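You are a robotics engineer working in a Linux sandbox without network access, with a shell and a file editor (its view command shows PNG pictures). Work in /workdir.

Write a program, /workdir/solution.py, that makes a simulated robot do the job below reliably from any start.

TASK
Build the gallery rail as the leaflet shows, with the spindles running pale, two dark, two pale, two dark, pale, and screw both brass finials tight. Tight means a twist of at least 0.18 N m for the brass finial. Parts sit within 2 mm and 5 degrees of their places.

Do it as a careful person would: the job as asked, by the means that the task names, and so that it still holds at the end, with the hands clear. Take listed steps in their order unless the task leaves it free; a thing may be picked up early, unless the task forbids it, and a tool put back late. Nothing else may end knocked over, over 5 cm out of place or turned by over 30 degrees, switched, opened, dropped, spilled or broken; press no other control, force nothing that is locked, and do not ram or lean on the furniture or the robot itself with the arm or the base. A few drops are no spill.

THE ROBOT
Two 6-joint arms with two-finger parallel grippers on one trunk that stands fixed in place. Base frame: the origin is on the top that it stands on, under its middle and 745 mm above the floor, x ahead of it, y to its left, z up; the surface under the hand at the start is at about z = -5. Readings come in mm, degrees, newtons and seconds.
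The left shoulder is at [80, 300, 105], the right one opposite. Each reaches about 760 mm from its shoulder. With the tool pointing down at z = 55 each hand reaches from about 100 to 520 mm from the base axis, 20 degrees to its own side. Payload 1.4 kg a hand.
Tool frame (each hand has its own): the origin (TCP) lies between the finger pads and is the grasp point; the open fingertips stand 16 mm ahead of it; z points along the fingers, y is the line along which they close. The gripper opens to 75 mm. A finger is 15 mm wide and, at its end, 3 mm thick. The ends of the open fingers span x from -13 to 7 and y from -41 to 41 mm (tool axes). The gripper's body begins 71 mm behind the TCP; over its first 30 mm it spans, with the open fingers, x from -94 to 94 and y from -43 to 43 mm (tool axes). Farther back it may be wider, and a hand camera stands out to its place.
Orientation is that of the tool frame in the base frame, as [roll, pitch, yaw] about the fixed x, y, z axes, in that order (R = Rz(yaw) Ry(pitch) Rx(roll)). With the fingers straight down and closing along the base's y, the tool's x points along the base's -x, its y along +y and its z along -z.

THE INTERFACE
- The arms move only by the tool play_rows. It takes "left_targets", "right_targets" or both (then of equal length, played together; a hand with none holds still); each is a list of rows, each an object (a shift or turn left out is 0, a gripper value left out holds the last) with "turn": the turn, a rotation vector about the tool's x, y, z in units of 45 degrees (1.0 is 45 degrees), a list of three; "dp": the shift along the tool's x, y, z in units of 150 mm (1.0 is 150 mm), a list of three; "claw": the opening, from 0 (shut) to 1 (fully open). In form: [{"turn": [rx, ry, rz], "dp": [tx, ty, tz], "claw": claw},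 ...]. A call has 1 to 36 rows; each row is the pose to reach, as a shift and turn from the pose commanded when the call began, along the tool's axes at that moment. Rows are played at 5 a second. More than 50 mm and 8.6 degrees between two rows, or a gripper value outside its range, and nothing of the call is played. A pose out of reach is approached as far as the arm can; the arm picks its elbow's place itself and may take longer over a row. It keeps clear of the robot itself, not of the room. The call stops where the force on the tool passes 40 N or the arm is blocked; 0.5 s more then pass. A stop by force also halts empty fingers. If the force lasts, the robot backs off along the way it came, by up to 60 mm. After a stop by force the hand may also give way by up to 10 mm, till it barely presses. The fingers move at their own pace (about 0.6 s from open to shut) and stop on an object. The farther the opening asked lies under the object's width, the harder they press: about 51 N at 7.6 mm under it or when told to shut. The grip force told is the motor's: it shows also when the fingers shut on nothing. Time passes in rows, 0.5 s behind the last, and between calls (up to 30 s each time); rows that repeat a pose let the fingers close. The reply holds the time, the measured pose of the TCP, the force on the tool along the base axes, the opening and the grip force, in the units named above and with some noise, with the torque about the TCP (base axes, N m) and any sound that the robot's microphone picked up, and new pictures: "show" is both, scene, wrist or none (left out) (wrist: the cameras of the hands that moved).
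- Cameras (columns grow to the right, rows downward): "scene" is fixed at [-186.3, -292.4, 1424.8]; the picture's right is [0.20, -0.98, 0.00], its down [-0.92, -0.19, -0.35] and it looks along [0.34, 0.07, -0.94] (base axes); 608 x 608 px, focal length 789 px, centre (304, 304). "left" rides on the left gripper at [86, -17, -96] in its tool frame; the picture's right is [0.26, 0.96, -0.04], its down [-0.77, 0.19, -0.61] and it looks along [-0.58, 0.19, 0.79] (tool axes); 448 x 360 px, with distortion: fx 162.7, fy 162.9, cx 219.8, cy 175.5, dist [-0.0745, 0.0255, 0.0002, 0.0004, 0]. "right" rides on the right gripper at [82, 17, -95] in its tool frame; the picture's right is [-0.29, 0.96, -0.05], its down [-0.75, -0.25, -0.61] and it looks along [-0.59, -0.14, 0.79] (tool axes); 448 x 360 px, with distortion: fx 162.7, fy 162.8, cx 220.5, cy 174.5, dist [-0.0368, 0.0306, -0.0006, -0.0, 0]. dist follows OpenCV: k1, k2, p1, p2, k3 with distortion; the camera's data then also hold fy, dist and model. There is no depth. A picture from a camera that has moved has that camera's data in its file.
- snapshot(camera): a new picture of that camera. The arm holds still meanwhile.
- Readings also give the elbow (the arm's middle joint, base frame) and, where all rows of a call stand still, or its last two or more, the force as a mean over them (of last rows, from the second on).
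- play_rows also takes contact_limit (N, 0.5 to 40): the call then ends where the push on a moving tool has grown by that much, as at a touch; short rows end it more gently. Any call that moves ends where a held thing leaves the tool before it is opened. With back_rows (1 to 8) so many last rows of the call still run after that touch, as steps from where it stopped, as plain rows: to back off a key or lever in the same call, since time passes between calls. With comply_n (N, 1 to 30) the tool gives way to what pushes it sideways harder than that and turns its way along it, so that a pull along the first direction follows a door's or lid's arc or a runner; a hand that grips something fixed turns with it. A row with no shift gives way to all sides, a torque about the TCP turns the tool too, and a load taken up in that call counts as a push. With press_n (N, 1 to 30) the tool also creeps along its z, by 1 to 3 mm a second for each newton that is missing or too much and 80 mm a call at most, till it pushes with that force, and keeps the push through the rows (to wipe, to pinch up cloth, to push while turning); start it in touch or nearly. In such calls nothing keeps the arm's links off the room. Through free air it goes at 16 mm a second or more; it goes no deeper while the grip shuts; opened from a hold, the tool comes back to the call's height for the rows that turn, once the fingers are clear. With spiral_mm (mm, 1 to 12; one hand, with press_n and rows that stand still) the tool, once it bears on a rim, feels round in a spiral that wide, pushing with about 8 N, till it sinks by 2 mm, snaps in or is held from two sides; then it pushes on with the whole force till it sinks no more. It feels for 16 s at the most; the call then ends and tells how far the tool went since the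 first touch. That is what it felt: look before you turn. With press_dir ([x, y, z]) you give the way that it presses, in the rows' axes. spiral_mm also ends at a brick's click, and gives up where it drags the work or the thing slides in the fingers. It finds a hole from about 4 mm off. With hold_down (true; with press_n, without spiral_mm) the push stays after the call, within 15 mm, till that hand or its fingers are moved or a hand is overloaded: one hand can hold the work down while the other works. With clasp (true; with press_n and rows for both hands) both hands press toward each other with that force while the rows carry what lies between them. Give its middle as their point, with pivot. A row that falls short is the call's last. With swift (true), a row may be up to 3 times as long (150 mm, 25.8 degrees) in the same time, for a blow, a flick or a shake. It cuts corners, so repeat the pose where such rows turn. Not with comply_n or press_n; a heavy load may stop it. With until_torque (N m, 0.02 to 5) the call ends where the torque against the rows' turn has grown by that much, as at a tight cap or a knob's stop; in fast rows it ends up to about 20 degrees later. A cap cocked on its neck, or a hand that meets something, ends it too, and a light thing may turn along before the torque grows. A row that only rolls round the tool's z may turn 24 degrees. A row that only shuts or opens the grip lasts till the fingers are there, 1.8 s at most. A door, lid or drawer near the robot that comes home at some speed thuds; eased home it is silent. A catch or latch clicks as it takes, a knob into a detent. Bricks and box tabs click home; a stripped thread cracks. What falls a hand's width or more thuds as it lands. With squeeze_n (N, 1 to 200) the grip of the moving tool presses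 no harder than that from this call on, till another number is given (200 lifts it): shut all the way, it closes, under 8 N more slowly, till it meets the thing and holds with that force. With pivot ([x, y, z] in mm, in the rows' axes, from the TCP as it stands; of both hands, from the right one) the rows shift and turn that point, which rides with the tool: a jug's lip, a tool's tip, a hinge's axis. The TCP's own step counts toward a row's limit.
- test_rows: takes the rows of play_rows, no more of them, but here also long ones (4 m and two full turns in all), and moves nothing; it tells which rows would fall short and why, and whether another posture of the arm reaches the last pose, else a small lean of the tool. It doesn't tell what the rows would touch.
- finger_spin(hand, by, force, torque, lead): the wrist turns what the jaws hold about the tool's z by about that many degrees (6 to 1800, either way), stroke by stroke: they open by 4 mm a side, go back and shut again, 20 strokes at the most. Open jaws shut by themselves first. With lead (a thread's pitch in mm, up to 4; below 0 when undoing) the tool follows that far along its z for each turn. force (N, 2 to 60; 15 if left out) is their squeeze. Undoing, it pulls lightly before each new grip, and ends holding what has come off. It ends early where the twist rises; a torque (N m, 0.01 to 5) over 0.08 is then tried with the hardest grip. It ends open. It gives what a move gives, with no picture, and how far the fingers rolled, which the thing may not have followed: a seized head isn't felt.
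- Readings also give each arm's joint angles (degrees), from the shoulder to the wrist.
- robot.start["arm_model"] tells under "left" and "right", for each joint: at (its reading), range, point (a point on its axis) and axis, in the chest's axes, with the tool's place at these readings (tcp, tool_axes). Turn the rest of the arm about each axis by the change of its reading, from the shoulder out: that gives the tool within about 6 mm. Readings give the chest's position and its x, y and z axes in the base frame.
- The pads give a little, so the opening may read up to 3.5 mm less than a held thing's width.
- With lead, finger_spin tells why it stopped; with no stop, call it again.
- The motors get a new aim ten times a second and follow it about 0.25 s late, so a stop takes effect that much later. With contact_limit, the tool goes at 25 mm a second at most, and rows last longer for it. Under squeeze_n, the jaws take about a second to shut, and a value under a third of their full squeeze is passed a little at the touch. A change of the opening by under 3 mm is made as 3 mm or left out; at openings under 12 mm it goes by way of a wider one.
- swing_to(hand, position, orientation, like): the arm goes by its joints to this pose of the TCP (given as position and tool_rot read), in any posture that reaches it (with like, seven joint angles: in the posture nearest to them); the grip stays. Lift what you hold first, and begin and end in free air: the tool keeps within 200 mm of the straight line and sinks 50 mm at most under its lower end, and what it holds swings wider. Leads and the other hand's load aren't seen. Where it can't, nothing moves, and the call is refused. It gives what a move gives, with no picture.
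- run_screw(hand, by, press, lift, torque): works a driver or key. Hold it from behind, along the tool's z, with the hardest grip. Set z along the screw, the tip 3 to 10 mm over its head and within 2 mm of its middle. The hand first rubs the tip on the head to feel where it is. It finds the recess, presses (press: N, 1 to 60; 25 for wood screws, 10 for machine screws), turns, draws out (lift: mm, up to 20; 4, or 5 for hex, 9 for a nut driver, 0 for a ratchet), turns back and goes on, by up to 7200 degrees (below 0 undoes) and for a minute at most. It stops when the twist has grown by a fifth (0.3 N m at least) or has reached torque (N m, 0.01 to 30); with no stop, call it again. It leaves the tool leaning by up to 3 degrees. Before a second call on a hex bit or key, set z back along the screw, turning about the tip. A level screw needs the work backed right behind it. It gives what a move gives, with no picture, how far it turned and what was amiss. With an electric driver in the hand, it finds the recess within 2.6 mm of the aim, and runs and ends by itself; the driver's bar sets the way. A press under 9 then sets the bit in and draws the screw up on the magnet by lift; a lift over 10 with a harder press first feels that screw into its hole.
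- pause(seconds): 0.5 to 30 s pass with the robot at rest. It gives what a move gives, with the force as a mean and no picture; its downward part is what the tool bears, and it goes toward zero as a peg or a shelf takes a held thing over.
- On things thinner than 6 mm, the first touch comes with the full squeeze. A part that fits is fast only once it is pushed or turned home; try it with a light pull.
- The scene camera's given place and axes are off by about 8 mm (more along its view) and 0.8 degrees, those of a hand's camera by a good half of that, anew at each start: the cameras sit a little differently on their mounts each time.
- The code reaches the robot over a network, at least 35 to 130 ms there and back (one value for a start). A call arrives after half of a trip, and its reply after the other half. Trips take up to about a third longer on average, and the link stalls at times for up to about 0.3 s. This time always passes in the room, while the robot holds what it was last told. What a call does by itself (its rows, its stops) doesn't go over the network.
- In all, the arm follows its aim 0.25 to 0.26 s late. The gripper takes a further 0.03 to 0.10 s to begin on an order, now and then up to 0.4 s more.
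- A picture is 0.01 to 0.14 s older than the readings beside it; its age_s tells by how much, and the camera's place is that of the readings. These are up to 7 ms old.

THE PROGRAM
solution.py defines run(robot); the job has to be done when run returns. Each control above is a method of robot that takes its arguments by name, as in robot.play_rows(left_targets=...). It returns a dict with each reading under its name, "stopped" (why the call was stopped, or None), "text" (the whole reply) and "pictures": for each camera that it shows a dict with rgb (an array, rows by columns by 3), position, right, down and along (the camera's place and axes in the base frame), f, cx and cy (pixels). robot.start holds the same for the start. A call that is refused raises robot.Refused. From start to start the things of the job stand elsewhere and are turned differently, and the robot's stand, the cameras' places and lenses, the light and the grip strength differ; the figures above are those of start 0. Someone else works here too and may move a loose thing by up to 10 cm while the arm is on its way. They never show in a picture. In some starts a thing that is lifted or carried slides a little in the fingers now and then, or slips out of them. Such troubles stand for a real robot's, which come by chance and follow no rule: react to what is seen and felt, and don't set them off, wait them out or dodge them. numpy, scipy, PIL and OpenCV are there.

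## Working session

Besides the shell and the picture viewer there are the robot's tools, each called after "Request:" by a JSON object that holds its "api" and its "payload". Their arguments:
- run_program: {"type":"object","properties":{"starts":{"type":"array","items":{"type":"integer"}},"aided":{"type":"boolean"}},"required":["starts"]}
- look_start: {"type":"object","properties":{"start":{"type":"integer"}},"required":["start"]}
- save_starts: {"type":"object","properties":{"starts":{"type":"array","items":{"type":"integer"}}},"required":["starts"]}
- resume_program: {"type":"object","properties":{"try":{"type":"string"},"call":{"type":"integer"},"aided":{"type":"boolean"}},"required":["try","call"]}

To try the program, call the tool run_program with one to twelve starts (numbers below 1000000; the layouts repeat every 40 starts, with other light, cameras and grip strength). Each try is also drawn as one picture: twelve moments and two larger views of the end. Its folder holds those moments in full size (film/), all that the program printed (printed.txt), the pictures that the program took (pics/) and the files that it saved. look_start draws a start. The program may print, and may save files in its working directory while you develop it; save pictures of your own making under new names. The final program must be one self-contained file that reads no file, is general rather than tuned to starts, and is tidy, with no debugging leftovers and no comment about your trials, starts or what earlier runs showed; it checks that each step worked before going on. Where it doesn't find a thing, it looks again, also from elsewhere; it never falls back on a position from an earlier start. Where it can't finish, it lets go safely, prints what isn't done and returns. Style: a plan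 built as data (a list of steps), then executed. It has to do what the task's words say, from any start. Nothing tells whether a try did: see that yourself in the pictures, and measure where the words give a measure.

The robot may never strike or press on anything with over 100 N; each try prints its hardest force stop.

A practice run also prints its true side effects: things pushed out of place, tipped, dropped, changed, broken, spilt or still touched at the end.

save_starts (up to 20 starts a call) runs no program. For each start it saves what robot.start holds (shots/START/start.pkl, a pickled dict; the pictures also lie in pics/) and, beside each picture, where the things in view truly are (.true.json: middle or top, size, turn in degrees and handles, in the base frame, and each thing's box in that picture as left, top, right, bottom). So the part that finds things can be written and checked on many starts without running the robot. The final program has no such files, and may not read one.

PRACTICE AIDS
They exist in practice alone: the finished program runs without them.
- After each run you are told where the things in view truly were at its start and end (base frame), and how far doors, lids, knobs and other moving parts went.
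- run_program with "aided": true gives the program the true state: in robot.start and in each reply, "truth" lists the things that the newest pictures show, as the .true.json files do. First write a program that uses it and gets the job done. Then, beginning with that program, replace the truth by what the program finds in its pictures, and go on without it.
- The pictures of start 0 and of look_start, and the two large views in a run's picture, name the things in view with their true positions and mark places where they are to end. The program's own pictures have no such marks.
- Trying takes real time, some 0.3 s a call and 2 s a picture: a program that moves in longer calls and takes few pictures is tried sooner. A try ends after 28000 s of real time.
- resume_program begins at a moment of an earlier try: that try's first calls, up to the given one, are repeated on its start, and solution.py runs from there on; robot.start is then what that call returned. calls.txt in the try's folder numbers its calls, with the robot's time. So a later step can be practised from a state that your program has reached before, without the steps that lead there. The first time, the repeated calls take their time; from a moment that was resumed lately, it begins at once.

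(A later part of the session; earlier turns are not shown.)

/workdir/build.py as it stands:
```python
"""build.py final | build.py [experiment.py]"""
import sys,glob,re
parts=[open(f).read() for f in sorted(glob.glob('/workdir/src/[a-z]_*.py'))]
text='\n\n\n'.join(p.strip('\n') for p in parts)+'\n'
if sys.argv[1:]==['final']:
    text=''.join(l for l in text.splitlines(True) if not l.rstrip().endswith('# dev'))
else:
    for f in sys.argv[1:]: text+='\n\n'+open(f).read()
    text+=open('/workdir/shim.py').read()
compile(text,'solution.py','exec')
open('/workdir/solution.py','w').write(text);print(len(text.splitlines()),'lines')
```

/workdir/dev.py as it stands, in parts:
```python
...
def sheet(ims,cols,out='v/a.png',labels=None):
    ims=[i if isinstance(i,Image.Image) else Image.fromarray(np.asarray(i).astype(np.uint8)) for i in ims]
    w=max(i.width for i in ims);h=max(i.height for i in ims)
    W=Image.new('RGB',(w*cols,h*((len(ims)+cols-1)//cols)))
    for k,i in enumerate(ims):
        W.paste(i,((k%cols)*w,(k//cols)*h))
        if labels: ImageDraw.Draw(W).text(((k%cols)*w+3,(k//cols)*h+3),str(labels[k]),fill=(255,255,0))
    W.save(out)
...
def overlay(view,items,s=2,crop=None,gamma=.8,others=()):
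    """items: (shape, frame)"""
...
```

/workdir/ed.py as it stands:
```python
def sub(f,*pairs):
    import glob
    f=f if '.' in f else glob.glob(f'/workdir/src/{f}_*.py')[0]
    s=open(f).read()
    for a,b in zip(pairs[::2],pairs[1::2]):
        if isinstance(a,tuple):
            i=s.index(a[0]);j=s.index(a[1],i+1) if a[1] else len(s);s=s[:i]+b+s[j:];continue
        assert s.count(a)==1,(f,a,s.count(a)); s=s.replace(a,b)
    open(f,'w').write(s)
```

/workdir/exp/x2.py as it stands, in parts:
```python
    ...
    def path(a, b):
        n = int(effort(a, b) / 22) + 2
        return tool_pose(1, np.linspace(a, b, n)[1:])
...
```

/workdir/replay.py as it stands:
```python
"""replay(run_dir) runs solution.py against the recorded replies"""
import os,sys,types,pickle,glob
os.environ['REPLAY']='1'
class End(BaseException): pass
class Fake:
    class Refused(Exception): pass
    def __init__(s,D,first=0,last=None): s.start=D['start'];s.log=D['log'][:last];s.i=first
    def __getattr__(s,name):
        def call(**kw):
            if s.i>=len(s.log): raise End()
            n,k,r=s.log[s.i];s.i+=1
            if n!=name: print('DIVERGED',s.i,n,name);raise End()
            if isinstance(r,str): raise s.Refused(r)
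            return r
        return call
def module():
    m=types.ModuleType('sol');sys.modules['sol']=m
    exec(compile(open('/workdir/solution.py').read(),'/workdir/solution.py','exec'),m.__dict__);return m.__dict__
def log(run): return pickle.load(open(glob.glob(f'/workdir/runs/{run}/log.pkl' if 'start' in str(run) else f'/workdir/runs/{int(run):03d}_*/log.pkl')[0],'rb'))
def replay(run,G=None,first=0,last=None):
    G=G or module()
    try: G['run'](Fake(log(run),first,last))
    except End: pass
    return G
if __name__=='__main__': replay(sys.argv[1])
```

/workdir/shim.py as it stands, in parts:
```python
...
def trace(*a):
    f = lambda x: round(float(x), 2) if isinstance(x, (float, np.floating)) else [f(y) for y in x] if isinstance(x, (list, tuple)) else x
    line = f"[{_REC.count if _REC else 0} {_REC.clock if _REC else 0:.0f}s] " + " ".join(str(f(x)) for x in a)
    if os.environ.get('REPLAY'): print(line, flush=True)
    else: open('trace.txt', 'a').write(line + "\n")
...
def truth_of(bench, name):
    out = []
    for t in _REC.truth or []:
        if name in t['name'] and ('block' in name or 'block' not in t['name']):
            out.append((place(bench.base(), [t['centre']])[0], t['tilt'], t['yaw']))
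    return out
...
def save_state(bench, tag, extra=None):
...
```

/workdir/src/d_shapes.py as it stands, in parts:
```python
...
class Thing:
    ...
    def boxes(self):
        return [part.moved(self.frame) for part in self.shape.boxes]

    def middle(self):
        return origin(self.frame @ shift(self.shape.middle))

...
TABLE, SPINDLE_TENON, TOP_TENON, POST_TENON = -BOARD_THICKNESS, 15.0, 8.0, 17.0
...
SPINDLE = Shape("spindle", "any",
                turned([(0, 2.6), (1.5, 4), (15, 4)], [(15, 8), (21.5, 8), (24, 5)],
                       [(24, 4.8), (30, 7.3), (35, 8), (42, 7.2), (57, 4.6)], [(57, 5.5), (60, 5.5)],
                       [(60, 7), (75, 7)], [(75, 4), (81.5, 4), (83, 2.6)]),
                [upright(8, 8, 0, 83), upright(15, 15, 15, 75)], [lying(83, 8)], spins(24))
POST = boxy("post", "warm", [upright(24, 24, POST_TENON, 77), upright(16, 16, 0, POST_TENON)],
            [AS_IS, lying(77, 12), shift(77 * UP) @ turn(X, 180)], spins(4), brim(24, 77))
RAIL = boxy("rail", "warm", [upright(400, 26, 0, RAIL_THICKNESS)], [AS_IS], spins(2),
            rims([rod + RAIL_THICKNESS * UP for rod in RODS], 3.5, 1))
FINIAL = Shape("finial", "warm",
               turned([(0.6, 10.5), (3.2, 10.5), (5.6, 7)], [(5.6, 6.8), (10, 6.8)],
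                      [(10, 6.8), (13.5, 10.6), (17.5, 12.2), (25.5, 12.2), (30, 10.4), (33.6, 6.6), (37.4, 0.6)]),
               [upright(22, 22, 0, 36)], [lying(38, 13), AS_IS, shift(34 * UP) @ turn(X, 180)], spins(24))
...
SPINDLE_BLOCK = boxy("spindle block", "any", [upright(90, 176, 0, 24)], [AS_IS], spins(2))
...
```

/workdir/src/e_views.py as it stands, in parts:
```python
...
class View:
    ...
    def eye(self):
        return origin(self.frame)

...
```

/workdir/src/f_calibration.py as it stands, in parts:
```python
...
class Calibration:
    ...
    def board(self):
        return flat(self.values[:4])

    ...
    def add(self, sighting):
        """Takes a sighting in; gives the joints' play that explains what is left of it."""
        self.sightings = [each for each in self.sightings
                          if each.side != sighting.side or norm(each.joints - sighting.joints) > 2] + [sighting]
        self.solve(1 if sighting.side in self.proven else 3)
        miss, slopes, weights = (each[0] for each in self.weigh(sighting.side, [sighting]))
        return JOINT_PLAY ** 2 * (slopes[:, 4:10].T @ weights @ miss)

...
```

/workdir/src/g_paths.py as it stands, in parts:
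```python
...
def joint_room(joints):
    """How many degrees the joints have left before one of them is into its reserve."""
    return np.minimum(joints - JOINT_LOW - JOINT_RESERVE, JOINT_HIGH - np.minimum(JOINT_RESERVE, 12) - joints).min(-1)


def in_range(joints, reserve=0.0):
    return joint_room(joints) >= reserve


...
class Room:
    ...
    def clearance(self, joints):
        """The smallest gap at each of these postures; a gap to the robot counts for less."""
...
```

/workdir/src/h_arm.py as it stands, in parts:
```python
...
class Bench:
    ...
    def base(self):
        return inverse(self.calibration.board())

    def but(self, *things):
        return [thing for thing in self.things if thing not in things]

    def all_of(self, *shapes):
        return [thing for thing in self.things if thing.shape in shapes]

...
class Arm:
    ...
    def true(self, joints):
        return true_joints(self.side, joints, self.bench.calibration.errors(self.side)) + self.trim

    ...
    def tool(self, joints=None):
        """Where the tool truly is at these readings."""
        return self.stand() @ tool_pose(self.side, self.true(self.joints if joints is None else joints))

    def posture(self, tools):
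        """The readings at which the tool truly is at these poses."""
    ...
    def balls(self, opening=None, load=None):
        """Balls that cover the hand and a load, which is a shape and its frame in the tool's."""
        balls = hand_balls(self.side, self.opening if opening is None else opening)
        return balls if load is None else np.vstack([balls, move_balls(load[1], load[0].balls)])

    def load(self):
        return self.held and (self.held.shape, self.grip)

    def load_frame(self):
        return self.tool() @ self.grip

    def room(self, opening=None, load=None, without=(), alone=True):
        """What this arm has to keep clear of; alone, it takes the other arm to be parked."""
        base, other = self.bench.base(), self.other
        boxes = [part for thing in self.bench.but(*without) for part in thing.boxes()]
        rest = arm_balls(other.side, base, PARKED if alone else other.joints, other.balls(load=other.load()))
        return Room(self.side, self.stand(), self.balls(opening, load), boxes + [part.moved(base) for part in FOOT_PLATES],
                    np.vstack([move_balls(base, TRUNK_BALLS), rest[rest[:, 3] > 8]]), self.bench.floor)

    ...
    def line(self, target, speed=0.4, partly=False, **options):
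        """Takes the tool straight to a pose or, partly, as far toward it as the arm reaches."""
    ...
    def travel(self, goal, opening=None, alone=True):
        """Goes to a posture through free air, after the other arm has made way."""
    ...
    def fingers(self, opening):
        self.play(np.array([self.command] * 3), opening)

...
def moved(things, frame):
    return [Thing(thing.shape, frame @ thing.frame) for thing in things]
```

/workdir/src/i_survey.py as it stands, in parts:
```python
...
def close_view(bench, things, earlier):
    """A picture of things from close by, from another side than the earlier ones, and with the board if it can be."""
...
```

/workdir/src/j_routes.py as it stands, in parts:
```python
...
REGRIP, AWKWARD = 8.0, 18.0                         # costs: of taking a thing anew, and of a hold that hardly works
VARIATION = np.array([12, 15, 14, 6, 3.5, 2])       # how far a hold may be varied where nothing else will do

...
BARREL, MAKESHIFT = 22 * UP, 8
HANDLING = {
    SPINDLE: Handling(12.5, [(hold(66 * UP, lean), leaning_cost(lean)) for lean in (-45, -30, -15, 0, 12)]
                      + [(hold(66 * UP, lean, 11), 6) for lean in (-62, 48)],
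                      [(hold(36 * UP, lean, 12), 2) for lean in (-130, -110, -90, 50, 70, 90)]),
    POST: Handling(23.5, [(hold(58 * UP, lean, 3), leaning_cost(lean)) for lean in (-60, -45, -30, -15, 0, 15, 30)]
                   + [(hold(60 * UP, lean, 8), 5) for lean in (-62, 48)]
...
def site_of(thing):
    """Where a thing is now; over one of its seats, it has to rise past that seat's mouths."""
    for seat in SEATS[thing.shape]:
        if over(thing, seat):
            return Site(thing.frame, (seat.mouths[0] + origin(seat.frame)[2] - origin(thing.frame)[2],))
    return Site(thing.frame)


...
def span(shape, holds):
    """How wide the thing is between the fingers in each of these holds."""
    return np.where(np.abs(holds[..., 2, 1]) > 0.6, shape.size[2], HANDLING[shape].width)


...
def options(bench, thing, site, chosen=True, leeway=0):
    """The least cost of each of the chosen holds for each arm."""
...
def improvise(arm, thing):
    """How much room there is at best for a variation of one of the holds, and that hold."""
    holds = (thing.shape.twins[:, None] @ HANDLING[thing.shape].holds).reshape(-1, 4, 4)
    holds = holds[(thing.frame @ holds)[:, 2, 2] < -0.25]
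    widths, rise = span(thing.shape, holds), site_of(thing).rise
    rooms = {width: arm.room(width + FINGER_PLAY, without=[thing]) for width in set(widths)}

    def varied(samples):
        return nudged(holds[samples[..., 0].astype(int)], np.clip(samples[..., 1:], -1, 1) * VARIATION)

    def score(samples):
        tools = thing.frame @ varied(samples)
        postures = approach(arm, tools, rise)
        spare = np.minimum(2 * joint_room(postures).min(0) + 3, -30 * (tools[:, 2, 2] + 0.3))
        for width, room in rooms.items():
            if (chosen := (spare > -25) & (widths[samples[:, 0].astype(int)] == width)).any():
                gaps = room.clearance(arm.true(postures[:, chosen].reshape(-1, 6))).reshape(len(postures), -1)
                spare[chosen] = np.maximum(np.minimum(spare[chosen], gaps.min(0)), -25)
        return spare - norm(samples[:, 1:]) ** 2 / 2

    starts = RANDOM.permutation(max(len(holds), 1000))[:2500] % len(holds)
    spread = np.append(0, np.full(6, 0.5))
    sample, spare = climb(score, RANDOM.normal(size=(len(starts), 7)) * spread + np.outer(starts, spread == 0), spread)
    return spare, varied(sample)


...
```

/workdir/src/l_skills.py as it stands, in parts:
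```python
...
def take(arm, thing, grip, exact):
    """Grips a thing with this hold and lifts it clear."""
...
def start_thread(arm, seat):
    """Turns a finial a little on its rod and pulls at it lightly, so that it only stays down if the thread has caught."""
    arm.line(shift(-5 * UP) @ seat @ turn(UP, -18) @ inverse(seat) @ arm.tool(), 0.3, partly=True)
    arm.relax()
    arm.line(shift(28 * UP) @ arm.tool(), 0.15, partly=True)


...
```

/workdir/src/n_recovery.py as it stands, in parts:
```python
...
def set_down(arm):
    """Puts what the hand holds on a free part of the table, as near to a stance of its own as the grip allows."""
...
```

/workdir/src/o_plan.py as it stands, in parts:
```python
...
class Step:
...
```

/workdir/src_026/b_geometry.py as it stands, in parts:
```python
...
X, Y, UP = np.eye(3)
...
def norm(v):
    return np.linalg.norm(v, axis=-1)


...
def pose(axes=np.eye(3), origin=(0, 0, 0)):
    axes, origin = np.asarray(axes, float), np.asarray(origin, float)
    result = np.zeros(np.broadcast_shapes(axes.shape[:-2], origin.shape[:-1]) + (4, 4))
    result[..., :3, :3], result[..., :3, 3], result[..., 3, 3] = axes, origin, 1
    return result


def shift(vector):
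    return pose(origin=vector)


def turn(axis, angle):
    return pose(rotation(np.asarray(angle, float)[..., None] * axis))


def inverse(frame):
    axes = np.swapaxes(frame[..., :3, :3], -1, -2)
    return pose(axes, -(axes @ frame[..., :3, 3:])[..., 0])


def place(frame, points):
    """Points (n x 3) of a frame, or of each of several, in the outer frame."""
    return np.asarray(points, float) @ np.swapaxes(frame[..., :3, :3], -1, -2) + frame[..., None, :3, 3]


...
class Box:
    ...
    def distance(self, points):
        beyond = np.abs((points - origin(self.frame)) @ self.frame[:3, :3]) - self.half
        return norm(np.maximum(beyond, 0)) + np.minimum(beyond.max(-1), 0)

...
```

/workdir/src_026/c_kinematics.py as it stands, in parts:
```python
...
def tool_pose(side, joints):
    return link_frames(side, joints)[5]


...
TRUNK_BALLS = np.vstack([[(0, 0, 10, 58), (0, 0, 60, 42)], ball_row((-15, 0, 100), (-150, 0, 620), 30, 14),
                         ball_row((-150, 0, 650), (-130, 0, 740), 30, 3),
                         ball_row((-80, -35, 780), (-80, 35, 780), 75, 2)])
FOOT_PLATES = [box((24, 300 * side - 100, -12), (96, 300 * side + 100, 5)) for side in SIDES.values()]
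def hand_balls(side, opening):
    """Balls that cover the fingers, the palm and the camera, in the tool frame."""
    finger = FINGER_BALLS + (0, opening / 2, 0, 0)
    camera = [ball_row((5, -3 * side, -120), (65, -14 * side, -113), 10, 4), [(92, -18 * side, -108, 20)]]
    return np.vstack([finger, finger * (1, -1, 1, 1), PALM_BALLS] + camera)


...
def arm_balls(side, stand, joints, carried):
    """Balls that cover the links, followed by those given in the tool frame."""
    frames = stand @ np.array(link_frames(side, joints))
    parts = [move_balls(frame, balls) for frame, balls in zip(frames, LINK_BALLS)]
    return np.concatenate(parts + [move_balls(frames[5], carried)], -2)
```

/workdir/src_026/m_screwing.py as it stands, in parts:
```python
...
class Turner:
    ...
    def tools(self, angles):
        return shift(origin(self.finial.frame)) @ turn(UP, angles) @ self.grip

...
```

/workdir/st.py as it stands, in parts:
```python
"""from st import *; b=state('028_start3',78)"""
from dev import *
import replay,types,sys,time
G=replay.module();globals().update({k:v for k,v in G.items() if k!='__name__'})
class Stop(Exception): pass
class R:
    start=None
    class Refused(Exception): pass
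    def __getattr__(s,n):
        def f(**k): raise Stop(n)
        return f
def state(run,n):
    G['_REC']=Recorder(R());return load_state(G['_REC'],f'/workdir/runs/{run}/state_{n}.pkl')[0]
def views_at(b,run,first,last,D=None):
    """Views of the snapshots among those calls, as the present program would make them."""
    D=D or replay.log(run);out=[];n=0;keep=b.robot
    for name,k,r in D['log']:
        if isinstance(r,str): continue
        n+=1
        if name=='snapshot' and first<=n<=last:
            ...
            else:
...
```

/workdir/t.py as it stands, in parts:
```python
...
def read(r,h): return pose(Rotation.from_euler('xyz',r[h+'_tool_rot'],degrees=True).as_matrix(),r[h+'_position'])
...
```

```bash
cd /workdir && cat > /tmp/b.py <<'EOF'
import sys;sys.path.insert(0,'/workdir')
from st import *
rows=[]
for run,n,s,j,jo,w,bad in pickle.load(open('/tmp/post.pkl','rb')):
    H=hand_balls(s,w);B=arm_balls(s,np.eye(4),j,H)[17:]
    g=np.min([p.distance(B[:,:3])-B[:,3] for p in FOOT_PLATES],0);i=g.argmin()
    T=tool_pose(s,j)
    rows.append((g.min(),run,n,B[i].round(),H[i].round(),'palm',round(g[B[:,3]==15].min()),'cam',round(g[-1]),'trunk',round((cdist(B[:,:3],TRUNK_BALLS[:,:3])-B[:,3:]-TRUNK_BALLS[:,3]).min()),bad))
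seen_=set()
for r in sorted(rows,key=lambda r:r[0]):
    key=(r[1],r[2]//15)
    if r[0]<66 and (key not in seen_ or r[-1]): seen_.add(key);print(round(r[0]),*r[1:])
EOF
python /tmp/b.py | sed -E 's/ +/ /g; s/\. / /g'
```

```text
24 031_start21 6 [ 118 -220 20 2.] [ -1 -26 14 2.] palm 97 cam 139 trunk 159 True
25 032_start21 7 [ 119 -220 19 2.] [ -1 -26 14 2.] palm 96 cam 139 trunk 158 False
30 034_start21 485 [ 122 -211 24 2.] [ -1 -26 14 2.] palm 98 cam 146 trunk 143 True
33 033_start32 75 [ 131 -262 3 2.] [ 5 -26 14 2.] palm 100 cam 122 trunk 184 False
34 034_start1 572 [ 63 -437 31 11.] [-83 -35 -57 11.] palm 50 cam 184 trunk 373 False
36 033_start1 466 [ 63 -437 33 11.] [-83 -35 -57 11.] palm 52 cam 185 trunk 373 False
42 033_start32 73 [ 135 -265 24 2.] [ 5 -26 14 2.] palm 119 cam 143 trunk 197 False
45 034_start1 72 [ 33 -394 70 20.] [ 92 18 -108 20.] palm 100 cam 45 trunk 322 False
45 034_start1 74 [ 33 -394 70 20.] [ 92 18 -108 20.] palm 100 cam 45 trunk 322 True
45 034_start1 75 [ 33 -394 70 20.] [ 92 18 -108 20.] palm 100 cam 45 trunk 322 False
46 034_start1 168 [ 112 -204 50 2.] [ 5 -13 14 2.] palm 128 cam 150 trunk 76 False
48 033_start1 463 [ 83 -438 46 8.] [-60 -33 -38 8.] palm 67 cam 195 trunk 372 False
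50 034_start1 569 [ 82 -441 47 8.] [-60 -33 -38 8.] palm 69 cam 196 trunk 374 False
50 034_start21 496 [ 128 -194 46 2.] [ -1 -26 14 2.] palm 126 cam 172 trunk 142 False
51 034_start1 90 [ 110 -405 66 11.] [-83 -28 -57 11.] palm 74 cam 210 trunk 352 False
52 033_start32 497 [ 126 -378 57 8.] [-60 -33 -38 8.] palm 73 cam 210 trunk 326 True
54 030_start21 32 [ 122 -169 68 20.] [ 92 18 -108 20.] palm 156 cam 54 trunk 139 False
55 033_start1 79 [ 101 -214 61 2.] [ 5 -25 14 2.] palm 133 cam 142 trunk 53 True
55 033_start32 513 [ 134 -372 56 8.] [-60 -33 -38 8.] palm 80 cam 211 trunk 321 False
55 033_start32 129 [ 75 -444 40 2.] [ 5 -25 14 2.] palm 121 cam 135 trunk 363 False
56 034_start20 123 [ 74 -177 65 8.] [-60 20 -38 8.] palm 92 cam 199 trunk 24 False
56 034_start1 107 [ 97 -210 63 2.] [ 5 -25 14 2.] palm 134 cam 144 trunk 47 False
56 034_start1 106 [ 97 -210 63 2.] [ 5 -25 14 2.] palm 135 cam 144 trunk 47 True
56 034_start20 440 [ 133 -156 21 4.] [ 4 28 -7 4.] palm 94 cam 142 trunk 43 False
57 034_start1 617 [134 155 29 6.] [-30 -31 -26 6.] palm 86 cam 156 trunk 67 False
58 034_start0 122 [ 142 -395 44 2.] [ -1 -25 14 2.] palm 131 cam 171 trunk 328 False
63 033_start5 81 [ 125 -133 43 20.] [ 92 -18 -108 20.] palm 101 cam 63 trunk 107 False
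63 030_start21 23 [ 118 -150 67 20.] [ 92 18 -108 20.] palm 156 cam 63 trunk 121 False
65 034_start1 163 [ 98 -203 72 2.] [ 5 -23 14 2.] palm 150 cam 171 trunk 74 False
66 033_start32 388 [ 131 -382 84 20.] [ 92 18 -108 20.] palm 156 cam 66 trunk 332 False
```

```bash
cd /workdir && cat > /tmp/e1.py <<'EOF'
from ed import sub
sub('j','''VARIATION = np.array([12, 15, 14, 6, 3.5, 2])       #''','''VARIATION = np.array([12, 12, 14, 2.5, 3, 1])       #''',
'''    widths, rise = span(thing.shape, holds), site_of(thing).rise
''','''    widths, rise = span(thing.shape, holds), max([0, *site_of(thing).mouths]) + 10
''',
'''        spare = np.minimum(2 * joint_room(postures).min(0) + 3, -30 * (tools[:, 2, 2] + 0.3))
''','''        steepness = np.minimum(-0.3 - tools[:, 2, 2], 0.55 - np.abs(tools[:, 2, 1]))
        spare = np.minimum(2 * joint_room(postures).min(0) + 3, 30 * steepness)
''')
sub('h','''        boxes = [part for thing in self.bench.but(*without) for part in thing.boxes()]
''','''        boxes = [part for thing in self.bench.but(*without) for part in thing.boxes()]
        boxes += [Box(base @ plate.frame, plate.half + 28) for plate in FOOT_PLATES]
''','''self.balls(opening, load), boxes + [part.moved(base) for part in FOOT_PLATES],''','''self.balls(opening, load), boxes,''')
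sub('l','''    arm.line(shift(28 * UP) @ arm.tool(), 0.15, partly=True)''','''    arm.line(shift(28 * UP) @ arm.tool(), 0.15, partly=True, contact_limit=20)''')
EOF
PYTHONPATH=/workdir python /tmp/e1.py && python build.py && cat > t18.py <<'EOF'
from st import *
for run,n in (('034_start2',70),('033_start31',70),('034_start1',76),('034_start1',108),('034_start21',487),('033_start5',None),('033_start32',None)):
    import glob,re
    S=sorted(int(re.findall(r'state_(\d+)',f)[0]) for f in glob.glob(f'runs/{run}/state_*'));n=n or S[2]
    b=state(run,n)
    for t in b.all_of(POST,FINIAL):
        c=options(b,t,site_of(t)).min()
        if c>8 and not site_of(t).mouths:
            s,h,a=max((improvise(a,t)+(a,) for a in b.arms),key=lambda e:e[0]);T=t.frame@h
            print(run,t.shape.name,place(b.calibration.board(),[t.middle()])[0][:2].round(),f'c={c:.0f} spare {s:.1f}',a.name,'z',T[:3,2],'yz',T[2,1].round(2),place(inverse(h),[BARREL])[0].round(1),a.posture(T).round())
EOF
python t18.py
```

```text
2377 lines
034_start2 finial [ 483. -423.] c=10 spare 9.7 right z [-0.01  0.41 -0.91] yz 0.0 [-2.5 -0.5 12.7] [-28.  30.  98.  42.  67. 106.]
034_start2 finial [ 684. -620.] c=inf spare -0.3 right z [ 0.55  0.39 -0.74] yz 0.49 [-2.3  0.1 11.7] [-32.  75.  28.  34.  77. 116.]
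033_start31 finial [ 723. -299.] c=13 spare 6.4 right z [ 0.58  0.42 -0.69] yz 0.0 [ 1.2  0.9 11.9] [  2.  69.  31.  35. 100.   6.]
034_start1 finial [ 216. -392.] c=inf spare 0.5 right z [ 0.32  0.37 -0.88] yz 0.24 [ 3.   3.8 11.6] [-35. -41. 157.  37.  99.  48.]
033_start5 finial [ 201. -352.] c=inf spare 2.2 right z [-0.44  0.04 -0.9 ] yz -0.35 [ 1.8  3.3 12.2] [-59. -10. 145.  64.  72.  96.]
033_start32 finial [ 209. -357.] c=9 spare 9.3 right z [-0.02  0.02 -1.  ] yz 0.0 [ 0.2  0.6 13. ] [-40. -25. 150.  57.  88.  99.]
```

```bash
cd /workdir && ls exp; cat mkresume.py; python - <<'EOF'
import replay
D=replay.log('033_start31')
for nm,k,r in D['log'][80:84]:
    if r.get('truth'): print([t for t in r['truth'] if 'post' in t['name'] and 'block' not in t['name']][:1])
EOF
cat > exp/drops.py <<'EOF'
def scatter_parts(bench):
    rng = np.random.default_rng(int(abs(bench.calibration.values[0]) * 100))
    chosen = [bench.all_of(POST)[0], bench.all_of(FINIAL)[0], bench.all_of(SPINDLE)[0], bench.all_of(POST)[1], bench.all_of(SPINDLE)[5]]
    chosen.insert(rng.choice([0, 5]), bench.all_of(RAIL)[0])
    for thing in chosen:
        try:
            here = options(bench, thing, site_of(thing))
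            if not here.min() < 12: continue
            i, k = np.unravel_index(here.argmin(), here.shape); arm = bench.arms[i]
            take(arm, thing, HANDLING[thing.shape].holds[k], False)
            start = arm.load_frame()
            for _ in range(200):
                F = turn(UP, rng.normal() * (8 if thing.shape is RAIL else 60)) @ pose(start[:3, :3])
                F = shift(rng.uniform([-30, 30, 30], [30, 100, 90]) if thing.shape is RAIL else rng.uniform([-190, 10, 15], [190, 110, 70])) @ F
                posture = arm.posture(F @ inverse(arm.grip))
                if in_range(posture, 2) and arm.room(load=arm.load()).clearance(arm.true(posture[None]))[0] > 6: break
            arm.travel(posture)
            thing.frame, arm.held = arm.load_frame(), None
            before = [t[0] for t in truth_of(bench, {'rail': 'top rail'}.get(thing.shape.name, thing.shape.name))]
            arm.fingers(60)
            bench.things.append(thing); thing.doubtful = True
            save_state(bench, 'DROP ' + thing.shape.name)
            thing.frame = shift((10 - thing.middle()[2]) * UP) @ thing.frame
            views = []
            for n in range(5):
                views.append(close_view(bench, [thing], views))
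                known = [t.middle() for t in bench.but(thing) if t.shape is thing.shape]
                cands = [t for t in truth_of(bench, {'rail': 'top rail'}.get(thing.shape.name, thing.shape.name)) if all(norm(t[0] - k) > 22 for k in known)]
                if cands:
                    c = min(cands, key=lambda t: norm(t[0] - thing.middle()))
                    trace('TRUE', thing.shape.name, c)
                    F = pose((bench.base() @ turn(UP, c[2]))[:3, :3]) if thing.shape is RAIL else pose(thing.frame[:3, :3])
                    if n: thing.frame = shift(c[0]) @ F @ shift(-thing.shape.middle)
            thing.doubtful = False
        except Trouble as e:
            trace('TROUBLE', e)
            for arm in bench.arms:
                if arm.held: set_down(arm)
            thing.doubtful = False
def make_plan():
    return [Step("find the board", survey_board), Step("find the parts", survey_parts), Step("scatter", scatter_parts)]
EOF
python build.py exp/drops.py
```

```text
base.py
cap.py
e1.py
e2.py
e3.py
lib.py
s1.py
x1.py
x2.py
x3.py
x4.py
x5.py
x6.py
x7.py
x8.py
x9.py
y1.py
"""mkresume.py 026_start9 123 [extra exp files]: builds a solution that goes on from that saved state"""
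import sys,os
open('/workdir/exp/r.py','w').write(f'''def run(robot):
    bench, _ = load_state(robot, '/workdir/runs/{sys.argv[1]}/state_{sys.argv[2]}.pkl')
    plan = make_plan()
    execute(bench, plan[[s.text for s in plan].index(bench.step):])
''')
os.system('cd /workdir; python build.py exp/r.py '+' '.join(sys.argv[3:]))
[{'name': 'gallery post', 'centre': [462.0, -138.0, 30.0], 'size': [24.0, 24.0, 77.0], 'yaw': -140.0, 'tilt': 101, 'foot_top_z': [10.0, 50.0]}]
[{'name': 'gallery post', 'centre': [462.0, -138.0, 30.0], 'size': [24.0, 24.0, 77.0], 'yaw': -140.0, 'tilt': 101, 'foot_top_z': [10.0, 50.0]}]
[{'name': 'gallery post', 'centre': [462.0, -138.0, 30.0], 'size': [24.0, 24.0, 77.0], 'yaw': -140.0, 'tilt': 101, 'foot_top_z': [10.0, 50.0]}]
[{'name': 'gallery post', 'centre': [462.0, -138.0, 30.0], 'size': [24.0, 24.0, 77.0], 'yaw': -140.0, 'tilt': 101, 'foot_top_z': [10.0, 50.0]}]
2420 lines
```

Request:
{"api": "run_program", "payload": {"starts": [3,8,17,29,11,7], "aided": true}}

```text
start 3: the program ran to its end; ended at 356 s after 189 calls; force stops 0; side effects: none; picture: runs/035_start3/film.png
truly, at the start (base frame, mm): ash spindle middle [277.0, 22.0, 49.0], turned 2.0 degrees; walnut spindle middle [245.0, -8.0, 49.0], turned 44.0 degrees; walnut spindle middle [179.0, 0.0, 49.0], turned 133.0 degrees; ash spindle middle [213.0, -37.0, 49.0], turned -65.0 degrees; ash spindle middle [180.0, -67.0, 49.0], turned -25.0 degrees; walnut spindle middle [244.0, 59.0, 49.0], turned -134.0 degrees; walnut spindle middle [211.0, 29.0, 49.0], turned 25.0 degrees; ash spindle middle [146.0, -30.0, 49.0], turned 137.0 degrees; gallery post middle [583.0, -653.0, 37.0], turned -81.0 degrees; gallery post middle [469.0, -619.0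, 37.0], turned 15.0 degrees; top rail middle [546.0, -179.0, 7.0], turned -55.0 degrees; brass finial middle [330.0, -303.0, 12.0], turned -89.0 degrees; brass finial middle [334.0, -536.0, 12.0], turned 144.0 degrees; gallery rail leaflet middle [687.0, -112.0, 131.0], turned -52.0 degrees; spindle block middle [212.0, -4.0, 11.0], turned -47.0 degrees; post block middle [725.0, -465.0, 29.0], turned -108.0 degrees
truly, at the end (base frame, mm): ash spindle middle [369.0, 73.0, 6.0], turned -73.0 degrees; walnut spindle middle [245.0, -8.0, 49.0], turned 44.0 degrees; walnut spindle middle [179.0, -1.0, 49.0], turned 133.0 degrees; ash spindle middle [212.0, -37.0, 49.0], turned -65.0 degrees; ash spindle middle [180.0, -67.0, 49.0], turned -25.0 degrees; walnut spindle middle [243.0, 59.0, 49.0], turned -134.0 degrees; walnut spindle middle [375.0, -61.0, 40.0], turned 65.0 degrees; ash spindle middle [146.0, -30.0, 49.0], turned 137.0 degrees; gallery post middle [481.0, -74.0, 11.0], turned -16.0 degrees; gallery post middle [569.0, -309.0, 11.0], turned 41.0 degrees; top rail middle [424.0, -206.0, 38.0], turned -49.0 degrees; brass finial middle [542.0, -103.0, 12.0], turned -155.0 degrees; brass finial middle [334.0, -536.0, 12.0], turned 144.0 degrees; spindle block middle [212.0, -4.0, 11.0], turned -47.0 degrees; gallery rail leaflet middle [687.0, -112.0, 131.0], turned -52.0 degrees
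The gallery rail is built and both finials are tight.

start 8: the program ran to its end; ended at 376 s after 188 calls; force stops 0; side effects: none; picture: runs/035_start8/film.png
truly, at the start (base frame, mm): ash spindle middle [421.0, 545.0, 41.0], turned -157.0 degrees; walnut spindle middle [326.0, 508.0, 41.0], turned -81.0 degrees; walnut spindle middle [283.0, 514.0, 41.0], turned -90.0 degrees; ash spindle middle [370.0, 502.0, 41.0], turned 133.0 degrees; ash spindle middle [333.0, 557.0, 41.0], turned -5.0 degrees; walnut spindle middle [290.0, 564.0, 41.0], turned 32.0 degrees; walnut spindle middle [377.0, 551.0, 41.0], turned 128.0 degrees; ash spindle middle [413.0, 495.0, 41.0], turned 3.0 degrees; gallery post middle [262.0, 118.0, 29.0], turned -65.0 degrees; gallery post middle [124.0, -2.0, 29.0], turned -33.0 degrees; top rail middle [494.0, 156.0, -2.0], turned -102.0 degrees; brass finial middle [454.0, -81.0, 3.0], turned 157.0 degrees; brass finial middle [505.0, -118.0, 3.0], turned -98.0 degrees; post block middle [350.0, -160.0, 20.0], turned -151.0 degrees; spindle block middle [352.0, 529.0, 2.0], turned -98.0 degrees
truly, at the end (base frame, mm): 
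The gallery rail is built and both finials are tight.

start 17: the program ran to its end; ended at 368 s after 189 calls; force stops 0; side effects: none; picture: runs/035_start17/film.png
truly, at the start (base frame, mm): ash spindle middle [153.0, 558.0, 46.0], turned -162.0 degrees; walnut spindle middle [180.0, 516.0, 46.0], turned 171.0 degrees; walnut spindle middle [143.0, 492.0, 46.0], turned 174.0 degrees; ash spindle middle [228.0, 605.0, 46.0], turned -162.0 degrees; ash spindle middle [190.0, 581.0, 46.0], turned 12.0 degrees; walnut spindle middle [217.0, 539.0, 46.0], turned 50.0 degrees; walnut spindle middle [254.0, 563.0, 46.0], turned -91.0 degrees; ash spindle middle [116.0, 534.0, 46.0], turned -87.0 degrees; gallery post middle [294.0, -266.0, 34.0], turned 21.0 degrees; gallery post middle [380.0, -247.0, 34.0], turned 112.0 degrees; top rail middle [401.0, 187.0, 3.0], turned -84.0 degrees; brass finial middle [339.0, -142.0, 8.0], turned -147.0 degrees; brass finial middle [166.0, -13.0, 8.0], turned -71.0 degrees; gallery rail leaflet middle [556.0, 361.0, 128.0], turned -87.0 degrees; post block middle [472.0, -89.0, 7.0], turned -124.0 degrees; spindle block middle [185.0, 549.0, 7.0], turned -58.0 degrees
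truly, at the end (base frame, mm): ash spindle middle [153.0, 558.0, 46.0], turned -162.0 degrees; walnut spindle middle [293.0, 328.0, 31.0], turned 105.0 degrees; walnut spindle middle [143.0, 492.0, 46.0], turned 174.0 degrees; ash spindle middle [227.0, 605.0, 46.0], turned -162.0 degrees; ash spindle middle [190.0, 581.0, 46.0], turned 12.0 degrees; walnut spindle middle [217.0, 539.0, 46.0], turned 50.0 degrees; walnut spindle middle [254.0, 563.0, 46.0], turned -91.0 degrees; ash spindle middle [363.0, 266.0, 53.0], turned -95.0 degrees; gallery post middle [313.0, 72.0, 62.0], turned 48.0 degrees; gallery post middle [272.0, 45.0, 30.0], turned 84.0 degrees; top rail middle [375.0, 254.0, 3.0], turned -75.0 degrees; brass finial middle [339.0, -142.0, 8.0], turned -147.0 degrees; brass finial middle [452.0, 198.0, 8.0], turned 9.0 degrees; spindle block middle [185.0, 548.0, 7.0], turned -57.0 degrees; gallery rail leaflet middle [556.0, 361.0, 128.0], turned -86.0 degrees
The gallery rail is built and both finials are tight.

start 29: the program ran to its end; ended at 435 s after 212 calls; force stops 0; side effects: none; picture: runs/035_start29/film.png
truly, at the start (base frame, mm): ash spindle middle [476.0, 264.0, 49.0], turned -128.0 degrees; walnut spindle middle [391.0, 288.0, 49.0], turned 84.0 degrees; walnut spindle middle [349.0, 300.0, 49.0], turned -61.0 degrees; ash spindle middle [405.0, 336.0, 49.0], turned -167.0 degrees; ash spindle middle [490.0, 312.0, 49.0], turned -159.0 degrees; walnut spindle middle [447.0, 324.0, 49.0], turned 9.0 degrees; walnut spindle middle [434.0, 276.0, 49.0], turned -53.0 degrees; ash spindle middle [363.0, 348.0, 49.0], turned -65.0 degrees; gallery post middle [289.0, -290.0, 37.0], turned 51.0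 degrees; gallery post middle [207.0, -447.0, 37.0], turned 167.0 degrees; top rail middle [443.0, -75.0, 7.0], turned -102.0 degrees; brass finial middle [194.0, -310.0, 12.0], turned 8.0 degrees; brass finial middle [191.0, -233.0, 12.0], turned -26.0 degrees; spindle block middle [419.0, 306.0, 11.0], turned -106.0 degrees; post block middle [386.0, -428.0, 11.0], turned -97.0 degrees; gallery rail leaflet middle [602.0, -2.0, 131.0], turned -98.0 degrees
truly, at the end (base frame, mm): ash spindle middle [395.0, 157.0, 68.0], turned -109.0 degrees; walnut spindle middle [391.0, 288.0, 49.0], turned 84.0 degrees; walnut spindle middle [349.0, 300.0, 49.0], turned -61.0 degrees; ash spindle middle [405.0, 336.0, 49.0], turned -167.0 degrees; ash spindle middle [490.0, 312.0, 49.0], turned -159.0 degrees; walnut spindle middle [394.0, 77.0, 68.0], turned 58.0 degrees; walnut spindle middle [434.0, 276.0, 49.0], turned -53.0 degrees; ash spindle middle [362.0, 348.0, 49.0], turned -65.0 degrees; gallery post middle [418.0, -253.0, 11.0], turned -38.0 degrees; gallery post middle [462.0, -138.0, 27.0], turned -54.0 degrees; top rail middle [466.0, -24.0, 7.0], turned -98.0 degrees; brass finial middle [194.0, -310.0, 12.0], turned 8.0 degrees; brass finial middle [384.0, -170.0, 39.0], turned 13.0 degrees; gallery rail leaflet middle [602.0, -2.0, 131.0], turned -98.0 degrees; spindle block middle [419.0, 306.0, 11.0], turned -106.0 degrees; post block middle [386.0, -428.0, 11.0], turned -97.0 degrees
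The gallery rail is built and both finials are tight.

start 11: the program ran to its end; ended at 392 s after 192 calls; force stops 0; side effects: none; picture: runs/035_start11/film.png
truly, at the start (base frame, mm): ash spindle middle [367.0, 311.0, 49.0], turned 96.0 degrees; walnut spindle middle [330.0, 335.0, 49.0], turned -148.0 degrees; walnut spindle middle [284.0, 425.0, 49.0], turned 42.0 degrees; ash spindle middle [320.0, 401.0, 49.0], turned 101.0 degrees; ash spindle middle [357.0, 377.0, 49.0], turned 23.0 degrees; walnut spindle middle [293.0, 359.0, 49.0], turned -81.0 degrees; walnut spindle middle [394.0, 353.0, 49.0], turned 100.0 degrees; ash spindle middle [256.0, 383.0, 49.0], turned 174.0 degrees; gallery post middle [296.0, -84.0, 38.0], turned -88.0 degrees; gallery post middle [359.0, -245.0, 38.0], turned -139.0 degrees; top rail middle [444.0, 56.0, 7.0], turned -82.0 degrees; brass finial middle [593.0, -135.0, 12.0], turned 156.0 degrees; spindle block middle [325.0, 368.0, 11.0], turned -123.0 degrees; post block middle [500.0, -310.0, 11.0], turned -117.0 degrees; gallery rail leaflet middle [597.0, 117.0, 132.0], turned -82.0 degrees
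truly, at the end (base frame, mm): ash spindle middle [463.0, 46.0, 7.0], turned -119.0 degrees; walnut spindle middle [330.0, 335.0, 49.0], turned -148.0 degrees; walnut spindle middle [284.0, 425.0, 49.0], turned 42.0 degrees; ash spindle middle [320.0, 401.0, 49.0], turned 101.0 degrees; ash spindle middle [383.0, 1.0, 68.0], turned -90.0 degrees; walnut spindle middle [293.0, 359.0, 49.0], turned -81.0 degrees; walnut spindle middle [394.0, 352.0, 49.0], turned 100.0 degrees; ash spindle middle [256.0, 383.0, 49.0], turned 174.0 degrees; gallery post middle [486.0, -112.0, 11.0], turned -177.0 degrees; gallery post middle [412.0, -163.0, 66.0], turned -117.0 degrees; top rail middle [351.0, 17.0, 35.0], turned -82.0 degrees; brass finial middle [461.0, 80.0, 12.0], turned -3.0 degrees; brass finial middle [182.0, -211.0, 12.0], turned 40.0 degrees; gallery rail leaflet middle [597.0, 117.0, 132.0], turned -82.0 degrees; post block middle [500.0, -310.0, 11.0], turned -117.0 degrees; spindle block middle [325.0, 368.0, 11.0], turned -123.0 degrees
The gallery rail is built and both finials are tight.

start 7: the program ran to its end; ended at 384 s after 178 calls; force stops 0; side effects: none; picture: runs/035_start7/film.png
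truly, at the start (base frame, mm): ash spindle middle [446.0, 205.0, 46.0], turned 117.0 degrees; walnut spindle middle [490.0, 201.0, 46.0], turned 167.0 degrees; walnut spindle middle [359.0, 214.0, 46.0], turned 174.0 degrees; ash spindle middle [407.0, 260.0, 46.0], turned 5.0 degrees; ash spindle middle [451.0, 255.0, 46.0], turned -13.0 degrees; walnut spindle middle [364.0, 264.0, 46.0], turned 75.0 degrees; walnut spindle middle [403.0, 210.0, 46.0], turned 141.0 degrees; ash spindle middle [495.0, 251.0, 46.0], turned 71.0 degrees; gallery post middle [460.0, -487.0, 8.0], turned 128.0 degrees; gallery post middle [231.0, -380.0, 34.0], turned -146.0 degrees; top rail middle [473.0, -124.0, 4.0], turned -95.0 degrees; brass finial middle [109.0, -465.0, 9.0], turned 120.0 degrees; brass finial middle [216.0, -243.0, 9.0], turned -53.0 degrees; spindle block middle [427.0, 233.0, 8.0], turned -96.0 degrees; post block middle [374.0, -439.0, 8.0], turned -101.0 degrees; gallery rail leaflet middle [622.0, -212.0, 128.0], turned -95.0 degrees
truly, at the end (base frame, mm): ash spindle middle [446.0, 205.0, 46.0], turned 117.0 degrees; walnut spindle middle [490.0, 201.0, 46.0], turned 167.0 degrees; walnut spindle middle [358.0, 214.0, 46.0], turned 174.0 degrees; ash spindle middle [407.0, 260.0, 46.0], turned 5.0 degrees; ash spindle middle [451.0, 255.0, 46.0], turned -13.0 degrees; walnut spindle middle [463.0, 135.0, 3.0], turned 78.0 degrees; walnut spindle middle [450.0, -46.0, 3.0], turned 87.0 degrees; ash spindle middle [495.0, 251.0, 46.0], turned 71.0 degrees; gallery post middle [345.0, -114.0, 36.0], turned 62.0 degrees; gallery post middle [522.0, 10.0, 8.0], turned -101.0 degrees; top rail middle [376.0, -105.0, 56.0], turned -88.0 degrees;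 brass finial middle [109.0, -465.0, 9.0], turned 120.0 degrees; brass finial middle [371.0, -177.0, 36.0], turned -136.0 degrees; spindle block middle [427.0, 233.0, 8.0], turned -96.0 degrees; gallery rail leaflet middle [622.0, -212.0, 128.0], turned -95.0 degrees
The gallery rail is built and both finials are tight.
```

```bash
cd /workdir && python build.py && grep -h "STATE\|real" runs/035_start3/trace.txt | cut -c1-80; cat > drops.py <<'EOF'
"""cases(): (name, bench without the thing, thing, views, truth)"""
from st import *
import glob,re,os
def make():
    out=[]
    for d in sorted(glob.glob('runs/035_*'))+['runs/033_start31','runs/034_start37']:
        run=d[5:];D=replay.log(run);T=open(d+'/trace.txt').read();L=[x for x in D['log'] if not isinstance(x[2],str)]
        for n,name in re.findall(r'\[(\d+) \d+s\] STATE (?:DROP|TROUBLE the) (\w+) (?:\d|slipped)',T):
            n=int(n);snaps=[i+1 for i in range(n,len(L)) if L[i][0]=='snapshot'][:5 if '035' in run else 4 if '034' in run else 2]
            out.append((run,n,L[n:snaps[-1]]))
    pickle.dump(out,open('drops.pkl','wb'))
def cases(which=None):
    G['trace']=lambda *a:0
    for k,(run,n,L) in enumerate(pickle.load(open('drops.pkl','rb'))):
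        if which and k not in which: continue
        b=state(run,n);t=[t for t in b.things if t.doubtful][-1];b.things.remove(t)
        V=views_at(b,run,1,len(L),dict(log=L));name={'rail':'top rail'}.get(t.shape.name,t.shape.name)
        off=None;c=None
        for nm,kw,r in L:
            for e in (r.get('truth') or []) if nm=='snapshot' else []:
                p=place(b.base(),[e['centre']])[0]
                if e['name']=='spindle block': off=p-b.all_of(SPINDLE_BLOCK)[0].middle()
                if name in e['name'] and 'block' not in e['name'] and all(norm(p-o.middle())>22 for o in b.all_of(t.shape)): c=(p,e['tilt'],e['yaw']-b.calibration.values[3])
        if off is None: off=OFF.get(run,np.zeros(3))
        OFF[run]=off
        yield k,f'{run[9:]}:{n}',b,t,V,c and (c[0]-off,)+c[1:]
OFF={}
if __name__=='__main__':
    make();ims=[];lab=[]
    for k,name,b,t,V,c in cases():
        print(k,name,t.shape.name,c and (c[0].round(),c[1],round(c[2])))
        if c and c[0][2]>TABLE+17: ims.append(overlay(V[-1],[],1.7,(c[0],62)));lab.append(k)
    sheet(ims,7,labels=lab)
EOF
python drops.py | sed -E 's/array//; s/ +/ /g'
```

```text
2377 lines
[42 84s] STATE find the board 376
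[66 156s] STATE find the parts 392
[75 169s] STATE DROP rail 392
[96 200s] STATE DROP post 392
[116 226s] STATE DROP finial 424
[137 258s] STATE DROP spindle 424
[158 305s] STATE DROP post 424
[179 343s] STATE DROP spindle 424
[189 356s] STATE scatter 424
[189 356s] real 337 cpu 60 MB 424
0 11:80 rail (([-12., 23., 8.]), 180, -3)
1 11:100 post None
2 11:119 finial (([-54., 143., -15.]), 90, 76)
3 11:140 spindle (([-20., 138., -20.]), 91, -40)
4 11:162 post (([176., 50., 39.]), 0, -38)
5 11:182 spindle (([ 9., 52., 41.]), 0, -11)
6 17:79 rail (([-30., 109., -20.]), 0, 1)
7 17:99 post (([149., -40., 7.]), 125, 160)
8 17:119 finial (([ 42., 171., -15.]), 90, 85)
9 17:138 spindle (([-46., 100., 30.]), 0, -19)
10 17:158 post (([131., 6., 39.]), 0, 124)
11 17:179 spindle (([-122., 47., 8.]), 91, 181)
12 29:98 rail (([-17., 141., -20.]), 180, 1)
13 29:120 post (([130., 110., 10.]), 0, 183)
14 29:139 finial (([140., 83., 12.]), 90, 112)
15 29:160 spindle (([-185., 43., 41.]), 0, -10)
16 29:180 post (([ 96., 155., 0.]), 90, 45)
17 29:202 spindle (([-105., 55., 41.]), 0, 157)
18 3:75 rail (([-23., 51., 11.]), 1, 3)
19 3:96 post (([148., 101., -16.]), 90, 93)
20 3:116 finial (([-31., 207., -15.]), 90, -103)
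21 3:137 spindle (([-130., 154., -21.]), 91, -4)
22 3:158 post (([-91., 177., -16.]), 90, 36)
23 3:179 spindle (([-167., 102., 13.]), 0, 117)
24 7:78 post (([-19., 48., 12.]), 90, -49)
25 7:97 finial (([40., 82., 12.]), 90, -39)
26 7:126 post (([-164., 208., -16.]), 90, -4)
27 7:147 spindle (([-146., 145., -12.]), 71, -20)
28 7:168 rail (([-32., 78., 32.]), 2, 9)
29 8:76 rail (([-16., 81., 11.]), 1, -1)
30 8:95 post None
31 8:117 finial None
32 8:137 spindle None
33 8:157 post None
34 8:178 spindle None
35 31:79 post (([ 40., 101., 8.]), 101, -91)
36 37:398 rail (([ 17., 122., -15.]), 90, 3)
```

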